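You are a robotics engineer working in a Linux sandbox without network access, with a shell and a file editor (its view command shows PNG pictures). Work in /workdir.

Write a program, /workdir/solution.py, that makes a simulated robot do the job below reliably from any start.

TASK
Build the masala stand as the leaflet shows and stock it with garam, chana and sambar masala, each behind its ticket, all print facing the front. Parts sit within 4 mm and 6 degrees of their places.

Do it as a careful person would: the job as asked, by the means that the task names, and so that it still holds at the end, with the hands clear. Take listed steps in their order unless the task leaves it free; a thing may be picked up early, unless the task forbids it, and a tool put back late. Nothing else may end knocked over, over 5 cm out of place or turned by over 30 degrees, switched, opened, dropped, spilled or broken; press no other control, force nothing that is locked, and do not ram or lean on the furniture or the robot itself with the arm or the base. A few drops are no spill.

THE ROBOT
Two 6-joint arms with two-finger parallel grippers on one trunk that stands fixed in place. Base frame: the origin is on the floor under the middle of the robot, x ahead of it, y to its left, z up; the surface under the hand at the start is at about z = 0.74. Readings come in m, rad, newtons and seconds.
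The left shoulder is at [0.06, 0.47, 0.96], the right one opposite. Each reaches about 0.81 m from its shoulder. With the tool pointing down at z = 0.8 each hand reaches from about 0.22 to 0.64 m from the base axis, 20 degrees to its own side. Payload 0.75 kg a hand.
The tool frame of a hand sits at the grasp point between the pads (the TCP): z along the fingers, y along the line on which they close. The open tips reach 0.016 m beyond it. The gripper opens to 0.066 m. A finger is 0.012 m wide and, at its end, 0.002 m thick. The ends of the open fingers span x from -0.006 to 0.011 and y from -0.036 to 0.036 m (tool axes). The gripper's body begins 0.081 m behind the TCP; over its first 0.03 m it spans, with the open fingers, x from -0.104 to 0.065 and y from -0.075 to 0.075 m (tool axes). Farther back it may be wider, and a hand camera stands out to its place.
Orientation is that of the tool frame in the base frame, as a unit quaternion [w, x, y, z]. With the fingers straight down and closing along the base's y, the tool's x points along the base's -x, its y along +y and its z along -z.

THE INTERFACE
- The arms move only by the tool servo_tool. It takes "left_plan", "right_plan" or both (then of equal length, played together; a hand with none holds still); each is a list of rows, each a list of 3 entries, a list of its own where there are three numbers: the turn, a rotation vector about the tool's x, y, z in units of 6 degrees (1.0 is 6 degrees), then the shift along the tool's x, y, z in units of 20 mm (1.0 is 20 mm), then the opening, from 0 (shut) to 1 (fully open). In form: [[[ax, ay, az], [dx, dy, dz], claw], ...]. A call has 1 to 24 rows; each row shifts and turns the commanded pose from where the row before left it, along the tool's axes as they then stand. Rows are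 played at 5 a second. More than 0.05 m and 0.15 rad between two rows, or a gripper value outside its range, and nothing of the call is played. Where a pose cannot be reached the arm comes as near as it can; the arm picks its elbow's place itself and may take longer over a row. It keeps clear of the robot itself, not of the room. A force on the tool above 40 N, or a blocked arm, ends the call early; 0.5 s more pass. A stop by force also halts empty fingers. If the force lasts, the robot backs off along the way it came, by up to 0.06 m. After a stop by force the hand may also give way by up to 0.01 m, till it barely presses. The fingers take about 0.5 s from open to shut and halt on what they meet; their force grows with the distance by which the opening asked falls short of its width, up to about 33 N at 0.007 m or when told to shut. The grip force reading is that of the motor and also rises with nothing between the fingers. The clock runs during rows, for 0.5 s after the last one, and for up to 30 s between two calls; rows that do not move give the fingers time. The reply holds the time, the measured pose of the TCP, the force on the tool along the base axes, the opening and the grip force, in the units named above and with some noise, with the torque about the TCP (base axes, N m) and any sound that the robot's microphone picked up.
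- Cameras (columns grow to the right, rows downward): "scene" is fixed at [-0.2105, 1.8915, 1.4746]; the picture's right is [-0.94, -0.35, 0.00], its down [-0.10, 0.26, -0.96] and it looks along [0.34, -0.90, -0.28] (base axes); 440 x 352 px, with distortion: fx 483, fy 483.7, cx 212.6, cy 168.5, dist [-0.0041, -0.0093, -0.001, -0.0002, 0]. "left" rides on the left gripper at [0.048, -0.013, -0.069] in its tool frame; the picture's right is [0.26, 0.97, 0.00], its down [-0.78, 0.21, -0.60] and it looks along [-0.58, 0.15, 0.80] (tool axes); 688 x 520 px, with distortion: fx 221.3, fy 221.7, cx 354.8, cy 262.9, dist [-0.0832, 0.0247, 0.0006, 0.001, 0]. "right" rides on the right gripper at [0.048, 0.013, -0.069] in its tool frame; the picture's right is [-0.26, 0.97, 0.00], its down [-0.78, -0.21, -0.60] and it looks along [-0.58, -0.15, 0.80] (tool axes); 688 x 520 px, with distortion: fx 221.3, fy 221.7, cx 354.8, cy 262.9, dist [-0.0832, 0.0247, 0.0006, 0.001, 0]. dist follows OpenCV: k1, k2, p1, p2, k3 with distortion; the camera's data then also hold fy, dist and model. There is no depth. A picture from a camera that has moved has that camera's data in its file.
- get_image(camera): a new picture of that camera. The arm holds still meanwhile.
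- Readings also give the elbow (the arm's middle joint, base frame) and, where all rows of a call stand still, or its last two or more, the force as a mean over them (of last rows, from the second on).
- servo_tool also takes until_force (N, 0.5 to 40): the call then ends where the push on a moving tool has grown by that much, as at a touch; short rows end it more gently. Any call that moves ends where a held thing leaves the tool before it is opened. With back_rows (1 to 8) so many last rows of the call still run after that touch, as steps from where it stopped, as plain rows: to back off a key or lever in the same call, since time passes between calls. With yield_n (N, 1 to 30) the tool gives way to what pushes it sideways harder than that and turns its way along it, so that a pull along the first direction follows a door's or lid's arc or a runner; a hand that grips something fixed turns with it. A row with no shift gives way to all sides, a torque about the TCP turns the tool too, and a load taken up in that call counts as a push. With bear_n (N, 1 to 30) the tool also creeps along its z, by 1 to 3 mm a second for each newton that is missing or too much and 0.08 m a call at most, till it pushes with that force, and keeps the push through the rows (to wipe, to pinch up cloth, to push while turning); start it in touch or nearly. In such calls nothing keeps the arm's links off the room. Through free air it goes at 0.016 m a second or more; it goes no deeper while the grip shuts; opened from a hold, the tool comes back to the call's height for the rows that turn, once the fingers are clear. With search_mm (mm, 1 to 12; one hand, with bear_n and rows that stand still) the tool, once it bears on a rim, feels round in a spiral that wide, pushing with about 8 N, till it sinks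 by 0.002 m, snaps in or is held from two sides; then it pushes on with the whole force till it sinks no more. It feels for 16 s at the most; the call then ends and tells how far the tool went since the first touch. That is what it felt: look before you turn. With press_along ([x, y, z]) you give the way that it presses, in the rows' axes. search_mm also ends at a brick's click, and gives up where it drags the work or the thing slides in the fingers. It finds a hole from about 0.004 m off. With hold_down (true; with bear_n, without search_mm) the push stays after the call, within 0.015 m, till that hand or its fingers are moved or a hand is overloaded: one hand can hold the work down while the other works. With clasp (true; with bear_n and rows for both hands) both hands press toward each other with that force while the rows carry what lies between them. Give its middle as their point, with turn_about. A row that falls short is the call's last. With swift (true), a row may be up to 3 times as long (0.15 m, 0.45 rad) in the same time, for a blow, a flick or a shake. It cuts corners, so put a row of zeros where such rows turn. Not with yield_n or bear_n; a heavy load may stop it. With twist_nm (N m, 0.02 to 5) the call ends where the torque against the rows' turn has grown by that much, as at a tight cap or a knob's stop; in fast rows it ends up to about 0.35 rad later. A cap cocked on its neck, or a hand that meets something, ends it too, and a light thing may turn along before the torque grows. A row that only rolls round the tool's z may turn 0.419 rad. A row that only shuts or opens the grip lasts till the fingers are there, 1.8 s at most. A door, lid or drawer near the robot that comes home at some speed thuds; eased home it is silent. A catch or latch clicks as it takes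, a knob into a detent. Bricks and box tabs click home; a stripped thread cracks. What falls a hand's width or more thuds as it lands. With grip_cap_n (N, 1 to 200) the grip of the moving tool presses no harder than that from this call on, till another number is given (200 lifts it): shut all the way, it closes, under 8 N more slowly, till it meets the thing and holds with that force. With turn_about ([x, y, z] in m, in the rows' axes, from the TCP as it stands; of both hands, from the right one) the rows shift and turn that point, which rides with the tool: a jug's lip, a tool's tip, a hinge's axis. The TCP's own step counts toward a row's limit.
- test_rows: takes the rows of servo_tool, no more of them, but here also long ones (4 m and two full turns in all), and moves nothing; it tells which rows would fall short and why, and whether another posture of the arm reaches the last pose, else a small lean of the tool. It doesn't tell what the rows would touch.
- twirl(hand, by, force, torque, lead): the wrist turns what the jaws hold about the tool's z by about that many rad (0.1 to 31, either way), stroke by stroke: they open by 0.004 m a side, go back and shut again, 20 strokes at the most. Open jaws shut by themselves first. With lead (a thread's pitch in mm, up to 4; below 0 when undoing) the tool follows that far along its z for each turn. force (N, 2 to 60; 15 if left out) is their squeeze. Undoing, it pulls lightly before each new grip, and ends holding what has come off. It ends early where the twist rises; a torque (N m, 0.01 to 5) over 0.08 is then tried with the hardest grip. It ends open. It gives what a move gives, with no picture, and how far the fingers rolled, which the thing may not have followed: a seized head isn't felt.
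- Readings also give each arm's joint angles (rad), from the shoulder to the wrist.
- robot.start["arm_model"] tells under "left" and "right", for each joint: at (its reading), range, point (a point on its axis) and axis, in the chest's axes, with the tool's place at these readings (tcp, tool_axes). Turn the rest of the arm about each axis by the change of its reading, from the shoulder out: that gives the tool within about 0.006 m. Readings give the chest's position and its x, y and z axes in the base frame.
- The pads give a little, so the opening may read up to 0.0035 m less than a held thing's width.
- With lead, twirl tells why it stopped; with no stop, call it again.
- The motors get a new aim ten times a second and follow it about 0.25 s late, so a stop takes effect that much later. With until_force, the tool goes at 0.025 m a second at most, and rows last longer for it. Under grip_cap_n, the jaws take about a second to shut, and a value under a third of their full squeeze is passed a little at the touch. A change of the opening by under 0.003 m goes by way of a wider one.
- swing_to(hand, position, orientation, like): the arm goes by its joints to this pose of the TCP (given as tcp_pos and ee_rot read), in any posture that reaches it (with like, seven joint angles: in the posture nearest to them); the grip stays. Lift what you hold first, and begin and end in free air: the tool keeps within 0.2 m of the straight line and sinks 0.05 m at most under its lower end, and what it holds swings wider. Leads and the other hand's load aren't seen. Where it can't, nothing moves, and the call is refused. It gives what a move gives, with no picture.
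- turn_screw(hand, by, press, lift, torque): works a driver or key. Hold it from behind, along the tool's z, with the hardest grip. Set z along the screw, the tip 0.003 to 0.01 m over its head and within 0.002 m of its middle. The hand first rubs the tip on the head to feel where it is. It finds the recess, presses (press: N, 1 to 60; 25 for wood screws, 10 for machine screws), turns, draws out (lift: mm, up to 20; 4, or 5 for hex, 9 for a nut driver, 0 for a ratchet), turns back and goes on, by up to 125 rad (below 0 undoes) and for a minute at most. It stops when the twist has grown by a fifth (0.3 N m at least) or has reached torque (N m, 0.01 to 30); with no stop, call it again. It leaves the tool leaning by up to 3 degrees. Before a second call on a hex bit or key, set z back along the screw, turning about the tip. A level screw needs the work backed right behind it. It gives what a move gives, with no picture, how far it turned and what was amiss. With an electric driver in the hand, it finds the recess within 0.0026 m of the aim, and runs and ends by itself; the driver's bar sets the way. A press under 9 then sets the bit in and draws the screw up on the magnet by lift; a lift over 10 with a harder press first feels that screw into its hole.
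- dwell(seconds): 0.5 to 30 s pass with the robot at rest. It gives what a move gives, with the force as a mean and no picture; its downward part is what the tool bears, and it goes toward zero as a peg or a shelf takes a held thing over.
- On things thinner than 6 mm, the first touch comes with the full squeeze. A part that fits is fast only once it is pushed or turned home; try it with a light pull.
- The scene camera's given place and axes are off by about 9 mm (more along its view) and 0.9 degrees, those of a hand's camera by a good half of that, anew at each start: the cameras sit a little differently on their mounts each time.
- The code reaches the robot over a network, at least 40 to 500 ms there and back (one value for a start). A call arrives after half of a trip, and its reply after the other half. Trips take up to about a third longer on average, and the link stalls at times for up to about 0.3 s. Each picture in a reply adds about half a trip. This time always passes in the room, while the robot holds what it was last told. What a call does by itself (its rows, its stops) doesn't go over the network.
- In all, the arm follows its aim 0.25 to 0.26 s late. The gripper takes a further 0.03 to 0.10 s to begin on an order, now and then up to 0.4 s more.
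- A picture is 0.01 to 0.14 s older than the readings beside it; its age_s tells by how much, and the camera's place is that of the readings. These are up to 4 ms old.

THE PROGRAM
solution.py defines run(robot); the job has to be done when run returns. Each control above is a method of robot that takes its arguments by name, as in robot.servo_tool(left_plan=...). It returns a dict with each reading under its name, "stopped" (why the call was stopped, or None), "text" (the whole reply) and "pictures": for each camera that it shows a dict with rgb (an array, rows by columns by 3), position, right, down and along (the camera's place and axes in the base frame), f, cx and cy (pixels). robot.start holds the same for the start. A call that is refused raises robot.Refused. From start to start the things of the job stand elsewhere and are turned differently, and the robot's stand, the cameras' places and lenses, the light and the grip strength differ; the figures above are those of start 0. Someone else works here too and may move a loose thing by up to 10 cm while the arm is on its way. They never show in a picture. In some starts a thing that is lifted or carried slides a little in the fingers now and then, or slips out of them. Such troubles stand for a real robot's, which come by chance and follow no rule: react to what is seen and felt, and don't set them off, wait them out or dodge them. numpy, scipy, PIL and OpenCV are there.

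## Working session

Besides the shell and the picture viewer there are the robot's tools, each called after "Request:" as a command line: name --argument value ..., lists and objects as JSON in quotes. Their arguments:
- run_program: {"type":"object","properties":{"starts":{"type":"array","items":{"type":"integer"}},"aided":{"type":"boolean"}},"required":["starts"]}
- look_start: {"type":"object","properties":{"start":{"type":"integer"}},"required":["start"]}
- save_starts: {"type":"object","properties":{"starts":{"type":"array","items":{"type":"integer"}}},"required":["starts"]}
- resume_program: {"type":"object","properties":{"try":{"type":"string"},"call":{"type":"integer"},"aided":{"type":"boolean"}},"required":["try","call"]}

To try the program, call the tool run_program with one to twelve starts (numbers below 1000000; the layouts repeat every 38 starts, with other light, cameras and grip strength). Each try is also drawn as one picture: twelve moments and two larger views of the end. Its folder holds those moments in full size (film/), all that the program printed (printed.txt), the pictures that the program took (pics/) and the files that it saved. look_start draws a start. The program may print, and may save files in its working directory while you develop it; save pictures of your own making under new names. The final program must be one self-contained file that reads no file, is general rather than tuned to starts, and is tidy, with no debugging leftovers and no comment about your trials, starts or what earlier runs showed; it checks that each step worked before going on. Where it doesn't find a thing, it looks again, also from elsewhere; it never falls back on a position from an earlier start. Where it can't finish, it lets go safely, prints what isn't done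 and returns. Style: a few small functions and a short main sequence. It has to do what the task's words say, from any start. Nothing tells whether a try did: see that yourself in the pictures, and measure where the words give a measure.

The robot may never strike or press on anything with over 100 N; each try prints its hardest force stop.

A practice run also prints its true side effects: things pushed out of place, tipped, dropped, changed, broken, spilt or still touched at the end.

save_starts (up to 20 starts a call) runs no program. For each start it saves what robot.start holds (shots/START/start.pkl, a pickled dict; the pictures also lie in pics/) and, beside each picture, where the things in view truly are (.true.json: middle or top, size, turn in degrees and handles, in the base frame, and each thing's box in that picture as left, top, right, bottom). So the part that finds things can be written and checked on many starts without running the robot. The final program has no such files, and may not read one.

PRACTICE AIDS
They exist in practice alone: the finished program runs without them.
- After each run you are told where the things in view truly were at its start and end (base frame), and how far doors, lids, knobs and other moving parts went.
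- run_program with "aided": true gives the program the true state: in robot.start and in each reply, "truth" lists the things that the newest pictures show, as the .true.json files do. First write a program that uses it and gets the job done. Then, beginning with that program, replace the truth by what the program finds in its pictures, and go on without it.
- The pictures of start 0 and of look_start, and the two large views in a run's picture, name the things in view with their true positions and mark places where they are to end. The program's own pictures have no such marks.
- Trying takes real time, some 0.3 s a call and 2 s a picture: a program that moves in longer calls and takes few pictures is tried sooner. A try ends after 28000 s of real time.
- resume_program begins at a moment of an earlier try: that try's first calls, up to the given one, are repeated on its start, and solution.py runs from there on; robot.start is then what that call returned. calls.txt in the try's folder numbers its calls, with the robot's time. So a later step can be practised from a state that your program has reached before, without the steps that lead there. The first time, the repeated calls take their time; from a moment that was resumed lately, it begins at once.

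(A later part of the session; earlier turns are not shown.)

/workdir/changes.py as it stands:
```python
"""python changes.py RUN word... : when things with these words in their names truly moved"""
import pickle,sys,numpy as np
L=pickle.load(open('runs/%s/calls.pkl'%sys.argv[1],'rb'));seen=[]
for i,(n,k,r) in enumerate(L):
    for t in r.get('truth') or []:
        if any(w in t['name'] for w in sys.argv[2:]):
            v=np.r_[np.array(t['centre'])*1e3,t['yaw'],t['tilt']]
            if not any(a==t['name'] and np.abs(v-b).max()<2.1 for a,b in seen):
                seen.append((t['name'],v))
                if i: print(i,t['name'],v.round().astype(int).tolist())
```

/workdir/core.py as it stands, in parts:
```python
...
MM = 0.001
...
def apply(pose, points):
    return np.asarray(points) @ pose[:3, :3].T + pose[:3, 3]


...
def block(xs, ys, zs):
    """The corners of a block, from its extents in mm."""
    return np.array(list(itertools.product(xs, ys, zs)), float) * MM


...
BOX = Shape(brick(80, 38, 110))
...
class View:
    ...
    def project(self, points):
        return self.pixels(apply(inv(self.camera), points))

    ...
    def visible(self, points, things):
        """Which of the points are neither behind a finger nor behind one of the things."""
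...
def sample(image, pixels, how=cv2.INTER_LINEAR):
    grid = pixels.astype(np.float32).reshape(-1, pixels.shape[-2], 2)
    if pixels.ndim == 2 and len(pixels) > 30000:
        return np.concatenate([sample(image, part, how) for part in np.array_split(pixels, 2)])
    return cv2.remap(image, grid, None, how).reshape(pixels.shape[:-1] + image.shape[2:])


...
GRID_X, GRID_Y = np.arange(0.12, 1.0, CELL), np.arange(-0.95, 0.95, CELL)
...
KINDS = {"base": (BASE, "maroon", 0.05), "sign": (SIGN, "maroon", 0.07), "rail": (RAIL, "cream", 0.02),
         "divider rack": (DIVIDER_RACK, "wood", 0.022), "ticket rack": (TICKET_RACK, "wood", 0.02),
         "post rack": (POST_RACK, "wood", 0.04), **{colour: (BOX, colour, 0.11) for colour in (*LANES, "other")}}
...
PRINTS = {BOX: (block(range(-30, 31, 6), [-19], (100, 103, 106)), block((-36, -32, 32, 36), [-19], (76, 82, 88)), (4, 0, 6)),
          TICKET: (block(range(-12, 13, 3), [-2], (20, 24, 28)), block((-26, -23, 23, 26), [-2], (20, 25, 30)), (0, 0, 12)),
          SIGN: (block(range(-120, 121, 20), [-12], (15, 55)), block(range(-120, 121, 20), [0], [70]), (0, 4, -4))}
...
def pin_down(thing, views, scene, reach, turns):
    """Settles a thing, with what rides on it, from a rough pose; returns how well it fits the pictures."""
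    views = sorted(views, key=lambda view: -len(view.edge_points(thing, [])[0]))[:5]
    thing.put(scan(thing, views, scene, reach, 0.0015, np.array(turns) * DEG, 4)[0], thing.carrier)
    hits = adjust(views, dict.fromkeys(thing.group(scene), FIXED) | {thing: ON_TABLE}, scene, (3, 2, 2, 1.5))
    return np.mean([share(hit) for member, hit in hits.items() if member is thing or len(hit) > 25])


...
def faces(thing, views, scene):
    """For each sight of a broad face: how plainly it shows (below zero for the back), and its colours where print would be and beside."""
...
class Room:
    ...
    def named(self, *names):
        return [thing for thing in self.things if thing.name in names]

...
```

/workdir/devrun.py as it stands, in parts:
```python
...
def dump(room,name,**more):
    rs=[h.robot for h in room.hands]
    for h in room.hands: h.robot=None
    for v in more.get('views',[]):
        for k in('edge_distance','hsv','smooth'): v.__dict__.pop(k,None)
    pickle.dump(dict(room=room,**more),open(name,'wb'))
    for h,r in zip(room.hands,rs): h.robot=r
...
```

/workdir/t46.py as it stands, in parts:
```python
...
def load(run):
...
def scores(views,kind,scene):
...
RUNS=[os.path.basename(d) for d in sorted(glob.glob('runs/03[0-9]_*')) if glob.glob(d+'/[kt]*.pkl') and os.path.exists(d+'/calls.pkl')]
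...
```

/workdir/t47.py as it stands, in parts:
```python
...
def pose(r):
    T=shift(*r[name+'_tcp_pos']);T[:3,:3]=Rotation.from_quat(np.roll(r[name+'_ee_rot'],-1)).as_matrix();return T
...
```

View /workdir/v/a.png

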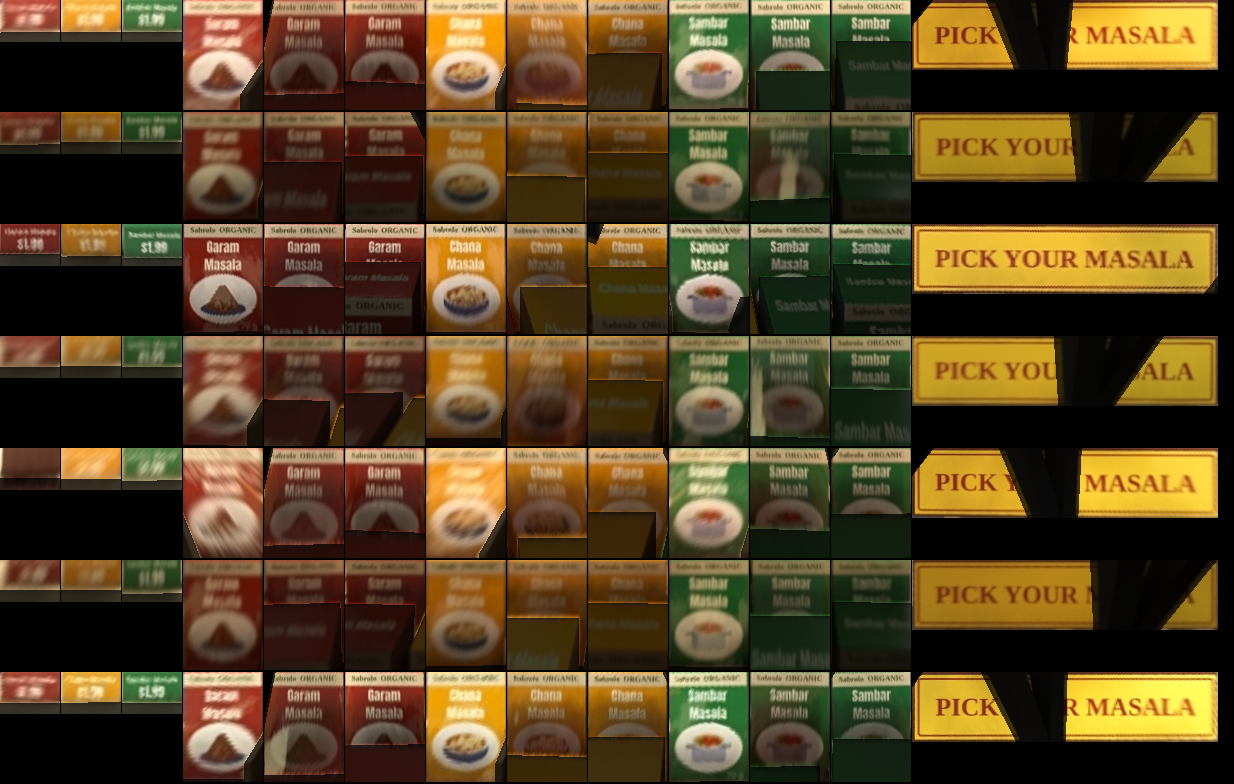

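```bash
cd /workdir && export OMP_NUM_THREADS=1 && cat > t52.py <<'EOF'
from t46 import *
core.PRINTS[BOX]=(block(range(-30, 31, 6), [-19], (100, 103, 106)), block((-30,-27,27,30), [-19], (56,60,64,68)), (4,0,6))
D=collections.defaultdict(list)
for run in [r for r in RUNS if r[-3:] not in('157','180')][int(sys.argv[1])::2]:
    log,room,views=load(run)
    for t in room.things:
        if t.shape in PRINTS and t.name!='other':
            F=[(w,(m-p)) for w,m,p in faces(t,views,room.things)]
            D[t.name]+=[(w,*d,RUNS.index(run)) for w,d in F]
pickle.dump(D,open(f'/tmp/d{sys.argv[1]}.pkl','wb'))
EOF
(python t52.py 0 & python t52.py 1; wait); python - <<'EOF'
import pickle,numpy as np
np.set_printoptions(precision=2,suppress=True,linewidth=200)
A,B=[pickle.load(open(f'/tmp/d{i}.pkl','rb')) for i in(0,1)]
ch={'s':(0,4,-4),'t':(0,0,12),'b':(4,0,6)}
for k in A:
    X=np.array(A[k]+B[k]);c=ch['s' if k=='sign' else 't' if 'ticket' in k else 'b']
    for side,m in(('front',X[:,0]>0),('back',X[:,0]<0)):
        if m.sum(): print(k,side,m.sum(),np.percentile(X[m,1:4]@c,[0,1,5,25,50,75,95,99,100]),np.median(X[m,1:4],0))
EOF
```

```text
sign front 83 [1.97 2.03 2.12 2.2  2.28 2.37 2.42 2.48 2.53] [ 0.    0.29 -0.28]
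sign back 71 [0.06 0.06 0.09 0.18 0.22 0.27 0.34 0.51 0.82] [ 0.   -0.11 -0.18]
chana ticket front 77 [1.52 1.52 1.8  2.26 2.88 3.3  3.8  3.87 3.92] [0.   0.1  0.24]
chana ticket back 62 [-3.15 -2.99 -1.69 -1.07 -0.69 -0.4  -0.03  0.52  0.67] [ 0.   -0.02 -0.06]
garam ticket front 48 [2.02 2.03 2.24 2.82 3.3  3.73 4.08 4.3  4.38] [0.   0.23 0.27]
garam ticket back 59 [-4.38 -3.52 -2.35 -1.09 -0.68 -0.37  0.02  0.79  1.18] [ 0.   -0.03 -0.06]
sambar ticket front 29 [1.66 1.68 1.73 1.95 2.14 2.43 2.8  3.3  3.43] [0.15 0.   0.18]
sambar ticket back 70 [-4.3  -3.6  -2.37 -1.1  -0.64 -0.37  0.21  0.67  0.89] [ 0.    0.   -0.05]
garam front 173 [-0.2   0.14  0.91  1.72  2.62  2.97  3.39  3.55  3.6 ] [0.   0.52 0.44]
garam back 169 [-4.82 -4.77 -4.62 -4.29 -4.08 -3.65 -2.71 -1.71 -0.86] [ 0.   -0.55 -0.7 ]
chana front 224 [-0.13  0.52  1.05  2.37  3.57  4.02  4.37  4.47  4.52] [0.   0.24 0.59]
chana back 160 [-5.49 -5.47 -5.37 -5.03 -4.73 -4.28 -3.35 -0.93  0.78] [ 0.   -0.25 -0.81]
sambar front 183 [-0.43  0.23  1.51  2.83  3.62  4.12  4.32  4.41  4.42] [ 0.55 -0.01  0.24]
sambar back 202 [-4.89 -4.8  -4.62 -4.45 -4.17 -3.61 -1.12 -0.7  -0.22] [-0.41  0.03 -0.42]
```

```bash
cd /workdir && export OMP_NUM_THREADS=1 && cat > t53.py <<'EOF'
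from t46 import *
np.set_printoptions(precision=2,suppress=True)
log,room,views=load('032_start157')
t=room.things[-1];print(pin_down(t,views,room.things,.012,[-3,0,3]))
P=apply(t.pose, block((-0.8, -0.4, 0, 0.4, 0.8), (-0.7, 0.7), (1,)) / MM * t.shape.high)
for v in views:
    m=v.visible(P,room.things)
    if m.sum()>3:
        c=np.median(sample(v.rgb,v.project(P))[m],0);print(v.arm.name,c,cv2.cvtColor(np.float32(c/v.arm.white)[None,None],cv2.COLOR_RGB2HSV)[0,0])
def best(kind,h):
    KINDS[kind]=(BOX,kind,h);sc=scores(views,kind,[room.base]);return [round(float(sc[np.hypot(GRID_X[:,None]-t.pose[0,3],GRID_Y-t.pose[1,3])<.02].max()),2) for t in room.named(kind)]
for h in(.11,.09,.07): print(h,best('chana',h),best('garam',h),best('sambar',h))
EOF
python t53.py
```

```text
0.8879668049792531
left [255. 210.  95.] [52.39  0.53  1.15]
left [255. 255. 249.] [205.65   0.19   1.41]
left [255.  232.  134.5] [65.01  0.35  1.18]
left [254.  221.5 108. ] [58.41  0.46  1.14]
0.11 [0.76, 0.6, 0.18] [0.63, 0.54, 0.66] [0.84, 0.79, 0.71]
0.09 [0.62, 0.47, 0.21] [0.63, 0.55, 0.68] [0.7, 0.54, 0.65]
0.07 [0.64, 0.51, 0.34] [0.58, 0.6, 0.65] [0.67, 0.51, 0.61]
```

```bash
cd /workdir && awk '$1+0>=125 && $1+0<=292' runs/032_start180/printed.txt | grep -vE "^ *[0-9]+ o[0-9]+ " | sed -E 's/\|\|.*//' | cut -c1-130; for s in 156 161 163 166 169 174 177 185; do echo $s $(grep -E "stretch|pull " runs/032_start$s/printed.txt | sed -E "s/^ *[0-9]+ //; s/\['.*//" | tr '\n' ' '); done
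```

```text
126 pulled -11.8 2.9 -0.0 | 0.0 0.0 0.9 r:w18.6 F16,8,-2
128 pulled -15.3 5.6 0.0 | 0.0 -0.0 1.6 r:w18.7 F19,2,-0
130 pulled -7.0 4.7 0.0 | -0.0 -0.0 0.9 r:w18.6 F15,-1,-1
132 pulled -5.4 2.4 0.0 | 0.0 0.0 0.1 r:w18.6 F17,-3,-1
134 pulled -4.3 2.3 -0.0 | 0.0 0.0 0.1 r:w18.6 F17,-0,-0
136 pulled -2.5 1.7 -0.0 | 0.0 0.0 -0.2 r:w18.6 F16,-2,0
138 pulled 2.4 -1.1 0.0 | -0.0 -0.0 -0.5 r:w18.4 F13,-2,-9
140 pulled -4.2 0.4 0.0 | -0.0 -0.0 -0.2 r:w18.4 F18,-2,-1
142 pulled 1.9 -3.1 -0.0 | 0.0 -0.0 -0.1 r:w18.4 F13,-2,0
144 pulled 0.1 -1.0 -0.0 | 0.0 0.0 -0.1 r:w18.3 F16,3,-2
146 pulled -0.8 -0.6 -0.0 | 0.0 -0.0 0.0 r:w18.5 F17,-0,1
148 pulled 2.8 -1.0 0.0 | -0.0 -0.0 -0.1 r:w18.5 F13,-2,-1
150 pulled 3.9 -0.4 0.0 | -0.0 -0.0 -0.2 r:w18.7 F14,1,-0
182 relocated base True on None tilt 0 -1.2 -3.0 0.0 | 0.0 0.0 0.3 
182 stretch 0.576
182 pull right (70, 33.5, 80, 13, 0) to [0.429, -0.079, 3.168] 0.569 []
186 place base 0.93 0.0 0.4 0.0 | 0.0 -0.0 -0.0 
188 place base 0.93 0.4 0.3 0.0 | 0.0 -0.0 0.1 
192 pulled 0.1 -3.3 0.0 | 0.0 -0.0 -0.4 r:w12.9 F3,10,-2
194 pulled 1.3 -6.2 0.0 | 0.0 -0.0 -0.2 r:w13.0 F6,15,-2
196 pulled 4.5 -6.0 -0.0 | 0.0 -0.0 1.2 r:w13.0 F4,13,-1
198 pulled 6.0 -8.0 -0.0 | 0.0 -0.0 1.7 r:w13.0 F2,15,-2
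200 pulled 8.4 -7.8 -0.0 | 0.0 -0.0 3.0 r:w13.0 F-1,14,-5
202 pulled 8.8 -8.7 -0.0 | 0.0 -0.0 3.6 r:w13.0 F-4,17,-0
204 pulled 8.6 -9.5 -0.0 | 0.0 -0.0 3.9 r:w13.0 F-5,17,0
206 pulled 6.8 -8.2 -0.0 | 0.0 -0.0 4.6 r:w13.1 F-7,16,-1
208 pulled 5.4 -8.3 -0.0 | 0.0 -0.0 4.8 r:w13.1 F-6,15,0
210 pulled 3.1 -6.5 -0.0 | 0.0 -0.0 5.2 r:w13.2 F-6,16,-0
212 pulled 2.0 -5.8 -0.0 | 0.0 -0.0 5.6 r:w13.3 F-6,14,-2
214 pulled 1.7 -5.7 -0.0 | 0.0 0.0 6.1 r:w13.4 F-6,16,0
216 pulled 1.8 -5.1 -0.0 | 0.0 -0.0 6.2 r:w13.4 F-3,17,-0
247 relocated base True on None tilt 0 -0.1 -0.1 0.0 | 0.0 -0.0 0.0 
247 stretch 0.591
247 pull right (112, 33.5, 80, 13, 0) to [0.423, -0.02, -3.156] 0.575 []
250 place base 0.91 0.7 -0.2 0.0 | 0.0 -0.0 0.1 
252 place base 0.94 -0.1 0.2 0.0 | 0.0 0.0 -0.0 
256 pulled 0.3 5.6 0.0 | 0.0 -0.0 0.8 r:w13.0 F-8,-15,8
258 pulled -0.6 9.9 0.0 | 0.0 -0.0 1.0 r:w13.1 F-10,-24,15
260 pulled -2.6 6.5 0.0 | 0.0 -0.0 0.1 r:w13.0 F-10,-28,18
261 !! stopped in row 6 (right hand): the force on the tool passed its limit at 41 N (the readings are from after the stop); the c
262 pulled -3.3 11.7 0.0 | 0.0 -0.0 0.6 r:w13.2 F-0,-1,9
291 relocated base True on None tilt 0 1.6 -4.0 0.0 | 0.0 0.0 0.2 
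291 stretch 0.588
291 pull right (112, 33.5, 80, 13, 0) to [0.423, -0.026, -3.15] 0.574 []
156 stretch 0.691 pull left (-22, -83, 30, 14, 0) to [0.38, 0.049, -1.48] 0.554 stretch 0.551
161 stretch 0.738 pull right (150.7, 2, 55, 18.6, 90) to [0.399, -0.092, 3.13] 0.547 stretch 0.547
163 stretch 0.716 pull right (22, 33.5, 80, 13, 0) to [0.388, -0.018, 1.589] 0.582 stretch 0.579 stretch 0.580
166 stretch 0.759 pull left (-150.7, 62, 80, 18.6, 90) to [0.436, 0.143, 0.026] 0.554 stretch 0.556
169 stretch 0.753 pull right (150.7, 2, 55, 18.6, 90) to [0.441, -0.027, 3.094] 0.580 stretch 0.586 pull left (-22, -83, 30, 14, 0) to [0.433, -0.033, 3.12] 0.577 [] stretch 0.587
174 stretch 0.680 pull left (-22, 33.5, 80, 13, 0) to [0.376, 0.055, -1.502] 0.553 stretch 0.556
177 stretch 0.744 pull right (150.7, 2, 55, 18.6, 90) to [0.433, -0.127, 3.194] 0.561 stretch 0.567
185 stretch 0.699 pull left (-70, -24.5, 55, 13, 0) to [0.387, 0.021, -1.381] 0.559 stretch 0.571 pull right (150.7, -58, 30, 18.6, 90) to [0.395, 0.008, -1.305] 0.561 [] stretch 0.564
```

```bash
cd /workdir && awk '$1+0>=1305 && $1+0<=1335' runs/032_start169/printed.txt | sed -E 's/\|\|.*//; s/TRUE.*//' | cut -c1-130; python changes.py 032_start169 sign | head; awk '$1+0>=578 && $1+0<=600' runs/032_start177/printed.txt | sed -E 's/\|\|.*//; s/TRUE.*//' | cut -c1-130; grep -h " rack [01]" runs/032_*/printed.txt | awk '{print $3"/"$4}' | sort | tr '\n' ' '
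```

```text
1305 o248 l d2/7 r d1/3 base:0.74/337 post*:0.64/95
1305 there -0.3 -1.4 -1.3 | -0.2 0.1 0.0 r:w12.9 F1,1,14
1309 o249 l d2/7 r d1/5 base:0.73/330
1309 left 0.68 -0.7 -0.0 -0.0 | -0.0 -0.0 0.1   
1309 sits -0.7 -0.0 -0.0 | -0.0 -0.0 0.1 
1309 ==== sign [  0. 105.] t=4637 cpu=268
1309 plan 0.8 sign r (0,54,20,camdn)
1313 o250 r d6/20 
1313 place sign 0.94 10.7 -3.4 0.0 | 0.0 0.0 0.1 
1313 TROUBLE the sign has shifted 
1314 plan 0.8 sign r (0,54,20,camdn)
1317 o251 r d7/18 
1317 place sign 0.95 1.5 -0.9 0.0 | 0.0 0.0 0.2 
1321 o252 r d2/6 
1321 place sign 0.89 -10.4 3.0 0.0 | -0.0 -0.0 0.0 
1321 TROUBLE the sign has shifted 
1322 plan 0.8 sign r (0,54,20,camdn)
1325 o253 r d5/12 
1325 place sign 0.96 5.7 -2.3 0.0 | -0.0 0.0 -0.0 
1329 o254 r d3/12 
1329 place sign 0.91 0.2 2.4 -0.0 | 0.0 -0.0 -0.1 
1330 at grasp 0.4 -0.1 1.4 | -0.1 -0.1 -0.0 
1332 plan 0.1 sign r (-1,52,20,camdn)
1334 witness 2.44
78 header sign [411, 12, 907, -91, 1]
79 header sign [679, -499, 820, -166, 3]
80 header sign [669, -500, 804, -165, 2]
82 header sign [671, -502, 790, -165, 1]
83 header sign [671, -501, 775, -165, 0]
1332 header sign [670, -499, 808, -165, 0]
1333 header sign [481, -150, 1041, -175, 2]
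1334 header sign [443, -134, 1010, -179, 1]
1338 header sign [432, -138, 1001, -180, 1]
1339 header sign [430, -136, 997, -180, 1]
578 o109 l d2/4 r d3/7 base:0.76/494 chan*:0.76/69
578 there -0.2 -0.4 0.6 | 0.3 0.6 0.1 r:w2.8 F-2,-4,4
582 o110 l d2/3 r d3/6 base:0.80/652 gara:0.38/58
582 left 0.78 0.4 -0.7 0.1 | 0.0 -0.0 -0.2   
582 sits 0.4 -0.7 0.1 | 0.0 -0.0 -0.2 
582 ==== sambar ticket [  92. -106.] t=2545 cpu=143
582 plan 0.4 sambar ticket r (0,32,0,camup)
588 o111 r d2/10 base:0.67/101 divi:0.43/85 tick:0.34/120 post:0.43/48
588 place sambar ticket 0.64 -2.5 -8.2 -0.0 | 1.3 -0.1 -1.0 
588 TROUBLE the ticket rack has shifted 
588 plan 0.4 sambar ticket r (0,32,0,camup)
591 o112 r d2/13 base:0.59/101
591 place sambar ticket 0.80 -0.7 0.9 -0.0 | -0.8 -0.1 0.1 
595 o113 r d2/3 base:0.42/26
595 place sambar ticket 0.79 -0.7 0.2 0.0 | -0.1 -0.2 -0.0 
596 at grasp -0.1 0.4 0.8 | -0.4 0.1 -0.1 
600 o114 r d3/13 base:0.56/43 samb*:0.82/62
600 rack 0.00 61
600 plan 0.2 sambar ticket r (-1,32,0,camup)
0.00/0 0.00/11 0.00/11 0.00/112 0.00/13 0.00/14 0.00/14 0.00/17 0.00/17 0.00/20 0.00/26 0.00/29 0.00/31 0.00/33 0.00/35 0.00/35 0.00/38 0.00/41 0.00/42 0.00/44 0.00/46 0.00/47 0.00/51 0.00/59 0.00/61 0.00/61 0.00/64 0.00/69 0.00/71 0.00/73 0.00/86 0.00/9 0.00/99 0.01/12 0.01/64 0.01/67 0.01/69 0.02/32 0.02/41 0.02/42 0.02/53 0.03/24 0.03/52 0.03/89 0.04/12 0.04/38 0.04/77 0.04/83 0.05/11 0.05/26 0.05/30 0.05/58 0.05/58 0.05/59 0.06/36 0.06/7 0.06/71 0.07/17 0.07/32 0.07/64 0.07/7 0.08/16 0.08/2 0.08/80 0.10/10 0.11/75 0.11/9 0.13/30 0.14/75 0.15/34 0.15/50 0.16/47 0.20/54 0.22/35 
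```

```bash
cd /workdir && echo "place fits < .62:"; grep -E " place " runs/032_*/printed.txt | sed 's/runs.032_start//; s/.printed.txt:/ /' | awk '{for(i=4;i<=NF;i++) if($i ~ /^[01]\.[0-9][0-9]$/){f=$i;break}; if(f<0.62) print}' | cut -c1-90 | head -30; echo "left:"; grep -E " left [01]" runs/032_*/printed.txt | sed 's/runs.032_start//; s/.printed.txt:/ /; s/TRUE.*//' | awk '$4<0.62 || $5*$5+$6*$6+$7*$7>6' | cut -c1-90; echo slid; grep -E " slid " runs/032_*/printed.txt | sed 's/runs.032_start//; s/.printed.txt:/ /; s/ ticket/T/' | awk '$6*$6+$8*$8>16 || $11*$11>9' | cut -c1-90; echo "big drifts"; grep -E " o[0-9]+ .*d([7-9]|[1-9][0-9])/" runs/032_*/printed.txt | sed 's/runs.032_start//; s/.printed.txt:/ /' | cut -c1-110 | awk '{n[$1]++; if(n[$1]<4) print}'
```

```text
place fits < .62:
156 400 place chana ticket 0.57 3.4 0.6 0.0 | -1.9 -0.3 -1.1 
174 473 place chana ticket 0.58 2.4 0.5 0.0 | -0.2 -0.4 -0.6 
174 477 place chana ticket 0.48 1.2 -0.4 -0.0 | 0.2 -0.1 -0.2 
177 925 place base 0.48 -0.4 -0.9 -0.0 | -0.0 -0.0 -0.1 r:w36.7 F-3,-3,0
180 1267 place garam 0.18 -3.5 -18.7 -0.0 | -0.0 -0.0 7.4 
180 1286 place garam 0.58 1.2 -0.3 0.0 | -0.4 2.2 -0.8 
180 1290 place garam 0.53 0.4 0.0 0.0 | 0.2 0.4 0.0 
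180 1504 place garam 0.32 6.4 4.2 0.3 | -0.1 0.0 2.7 
left:
156 618 left 0.80 -0.3 3.6 -0.0 | 0.3 0.5 -0.2   
161 685 left 0.79 -1.0 -3.2 -0.5 | -0.4 0.2 0.0   
161 822 left 0.74 -0.9 -2.1 -1.5 | -0.9 0.1 -0.3   
163 426 left 0.94 -0.1 -1.6 8.2 | -1.4 -3.0 -0.5   
166 696 left 0.79 -2.9 1.7 -0.4 | -0.4 0.1 -0.2   
169 826 left 0.84 -0.2 -3.9 -0.4 | -0.9 -0.3 0.2   
169 1275 left 0.58 0.4 -1.5 0.0 | 0.0 -0.0 -1.2   
174 533 left 0.59 0.3 0.6 0.0 | -0.0 -0.0 -0.4   
174 573 left 0.71 -2.5 1.0 -0.0 | -0.0 0.0 -0.3   
174 609 left 0.82 3.0 1.4 -0.0 | 0.0 0.0 -0.1   
174 1086 left 0.53 0.1 0.4 0.0 | 0.0 0.0 0.5   
177 624 left 0.73 -1.1 0.1 3.1 | 2.1 0.7 -0.0   
177 832 left 0.79 -2.2 -2.3 0.0 | -0.2 1.2 -0.3   
180 1222 left 0.79 0.7 -2.6 0.0 | 0.0 0.0 -0.0   
180 1500 left 0.84 -0.2 -2.7 0.4 | -1.0 -0.2 -0.1   
185 586 left 0.75 -4.1 -0.1 0.2 | 0.3 1.1 0.1   
slid
163 222 slid divider 0.89 0.9 -0.7 15.0 | 0.1 -0.8 -0.0
169 350 slid divider 0.80 -2.7 0.4 2.1 | 0.0 -3.2 0.1
169 720 slid sambarT 0.86 -0.6 -0.3 4.0 | 0.0 0.6 -0.0
169 1337 slid sign 0.89 -11.9 -0.0 4.4 | -0.1 -0.0 0.0
174 336 slid divider 0.85 -2.8 0.2 1.9 | -0.0 3.3 -0.2
174 444 slid sambarT 0.69 -0.8 -0.0 -1.3 | -0.2 5.3 0.0
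174 656 slid sambar 0.62 2.4 -0.1 3.4 | 0.2 -1.8 0.1
174 879 slid chana 0.63 4.1 0.1 9.6 | 0.1 -2.1 -0.1
177 499 slid garamT 0.84 2.4 -0.3 -1.8 | -0.0 3.3 -0.0
177 554 slid chanaT 0.63 1.8 0.9 -4.5 | -0.2 0.5 0.1
177 978 slid garam 0.73 -1.7 0.0 3.5 | -0.0 6.0 -0.1
180 707 slid rail 0.87 -21.2 0.1 3.3 | 0.1 -0.1 0.0
180 711 slid rail 0.96 -6.8 0.1 1.3 | 0.1 0.3 -0.1
big drifts
166 817 o157 l d8/28 samb*:0.52/126
166 819 o158 l d8/37 samb*:0.51/127
166 945 o177 l d7/10 gara*:0.76/128
169 245 o41 r d8/5 
169 248 o42 r d7/3 divi*:0.89/80
169 327 o59 r d8/11 divi*:0.87/82
177 188 o29 l d10/9 divi*:0.83/170
177 190 o30 l d10/4 divi*:0.82/170
177 508 o93 r d7/11 gara*:0.88/85
180 389 o61 r d7/15 base:0.78/489
180 442 o67 l d7/7 divi*:0.87/127
180 444 o68 l d8/7 divi*:0.86/127
185 133 o20 l d8/15 base:0.90/401
185 135 o21 l d8/13 base:0.88/406
185 137 o22 l d9/13 base:0.90/414
```

```bash
cd /workdir; wc -l src/*.py; cat src/l_seat.py
```

```text
    94 src/a_geometry.py
   138 src/b_shapes.py
    83 src/c_arm.py
   171 src/d_view.py
   122 src/e_fit.py
   147 src/f_find.py
   135 src/f_trace.py
   195 src/g_hand.py
   223 src/h_room.py
   177 src/i_plan.py
   189 src/j_stand.py
   312 src/k_act.py
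   117 src/l_seat.py
   123 src/m_job.py
     6 src/y_dev.py
  2232 total
# ---------------------------------------------------------------- seating parts

def sweep(hand, goal, height, size):
    """Lowers the held part from this height to its goal, swaying it so that it finds its way in."""
    phase = np.arange(1, 23) / 22 * 2 * np.pi
    sways = size * np.c_[0.8 * np.sin(phase), np.sin(3 * phase)]
    poses = [goal @ shift(x, y, z) @ hand.held.grasp for (x, y), z in zip(sways, np.interp(phase, (0, 1, 5), (height, height, 0)))]
    hand.follow(hand.solve(inv(hand.drift) @ np.array(poses)), free=False)


def watch_seat(room, seat):
    observe(room, room.hands, {seat.bearer.part: spread(0.5, 0, 0, 0.2)} if seat.bearer else {}, room.base.group(room.things))


def hover(room, hand, seat):
    """Holds the part just over its seat, as exactly as the pictures tell."""
    thing = hand.held
    goal = lambda: seat.goal(room.base, thing.pose) @ shift(x=seat.aside + seat.lead)
    for _ in range(3):
        for height in (seat.depth + 0.013, seat.depth + 0.007):
            hand.glide(goal() @ shift(z=height) @ thing.grasp, 0.004)
        watch_seat(room, seat)
        error = to_vector(inv(goal()) @ thing.pose)
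        note("hover", error=error)
        if np.abs(error[:2]).max() < 0.0017 and np.abs(error[3:]).max() < 1.5 * DEG:
            return


def sink(room, hand, seat, floor):
    """Lowers the held part to this height over its seat in short steps, swaying it where it catches; returns whether it got there."""
    thing, stuck, bias = hand.held, 0, np.zeros(3)
    offset = lambda: to_vector(inv(seat.goal(room.base, thing.pose)) @ thing.pose)
    while stuck < 5:
        height = offset()[2]
        target = np.array([(seat.aside + seat.lead) * (height > seat.depth - 0.008), 0,
                           max(height - (0.007 if stuck else 0.009), floor - (0.001 if floor else 0.003))])
        goal = seat.goal(room.base, thing.pose) @ shift(*target - bias)
        if stuck:
            sweep(hand, goal, height + 0.001 - target[2], 0.002 + 0.0005 * stuck)
        else:
            hand.glide(goal @ thing.grasp, 0.003, free=False)
        note("sweep" if stuck else "down", error=offset(), bias=bias)
        stuck = stuck + 1 if offset()[2] > height - 0.003 else 0
        miss = offset()[:3] - target
        bias = (bias + 0.5 * (miss - miss.clip(-0.001, 0.001)) * (1, 1, not stuck)).clip(-0.004, 0.004)
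        if stuck or offset()[2] < floor + 0.002:
            watch_seat(room, seat)
            note("stuck" if stuck else "there", error=offset())
            if abs(offset()[4]) > 6 * DEG:
                break
            if offset()[2] < floor + (0.002 if floor else 0.0045):
                return True
    seat.aside = np.clip(seat.aside + 0.0015 * np.sign(offset()[4]), -0.003, 0.003)
    return False


def lower(room, hand, seat):
    """Lowers the held part into its seat, or else lifts it out again."""
    hover(room, hand, seat)
    high = hand.pose
    if not all(sink(room, hand, seat, floor) for floor in [seat.depth - 0.012] * (seat.shape is BOX) + [seat.drop]):
        hand.glide(shift(z=high[2, 3] + seat.rise - seat.depth - hand.pose[2, 3]) @ hand.pose)
        raise Trouble(f"the {hand.held.name} does not go in")


def sits(room, seat, thing):
    middle = shift(*thing.shape.middle)
    error = to_vector(inv(seat.goal(room.base, thing.pose) @ middle) @ thing.pose @ middle)
    note("sits", error=error)
    return np.linalg.norm(error[:3]) < 0.0038 and np.linalg.norm(error[3:]) < 5.5 * DEG


def check_seated(room, seat, thing):
    """Looks where a part that was let go has come to rest."""
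    observe(room, room.hands, landmarks=[other for other in room.base.group(room.things) if other is not thing])
    goal = seat.goal(room.base, thing.pose)
    trials = [(goal, spread(1.5, 0, 0, 1), 0.1), (goal, LOOSE, 0), (thing.pose, LOOSE, 0)]
    fit = best_fit(thing, [hand.view for hand in room.hands], room.scene(), trials)
    note(f"left {fit:.2f}", error=to_vector(inv(goal) @ thing.pose))
    if fit < 0.4 or not sits(room, seat, thing):
        raise Trouble(f"the {thing.name} does not sit in its place", thing)


def insert(room, seat, things):
    """Brings one of the parts to the seat and sets it in."""
    hand, station = bring(room, things, lambda thing: seat.stations(room, thing), room.loose())
    thing, opening = hand.held, station.access(hand, hand.held.grasp, least=0.001).opening
    carry(room, hand, station)
    thing.homes.append(Thing(thing.name, thing.shape, inv(room.base.pose) @ station.pose, room.base))
    send_witness(room, hand, station.pose)
    check_place(room, room.hands, room.base)
    note("above", error=to_vector(inv(seat.goal(room.base, thing.pose)) @ thing.pose))
    lower(room, hand, seat)
    let_go(room, hand, opening, room.base)
    check_seated(room, seat, thing)
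    return thing


def fill(room, seat):
    """Sees to it that a part sits in the seat. One that already lies on the stand goes first."""
    taken = [other.part for step in room.steps for other in step]
    spare = [thing for thing in room.named(seat.name) if thing not in taken]
    astray = [thing for thing in spare if thing.carrier is room.base]
    seat.part = next((thing for thing in astray if sits(room, seat, thing)), None) or insert(room, seat, astray or spare)


def inspect(room):
    """Looks the whole stand over, and counts as empty each seat whose part is no longer in it."""
    views = look_over(room, room.base, None)
    hits = align(room, views, {}, room.base.group(room.things))
    note("inspect " + " ".join(f"{thing.name[:3]}:{share(hit):.2f}/{len(hit)}" for thing, hit in hits.items()), views_all=views)
    for seat in itertools.chain(*room.steps):
        if share(hits[seat.part]) < 0.4 and len(hits[seat.part]) > 60:
            if trace(seat.part, views, room.resting()) and not sits(room, seat, seat.part):
                seat.part = None
```

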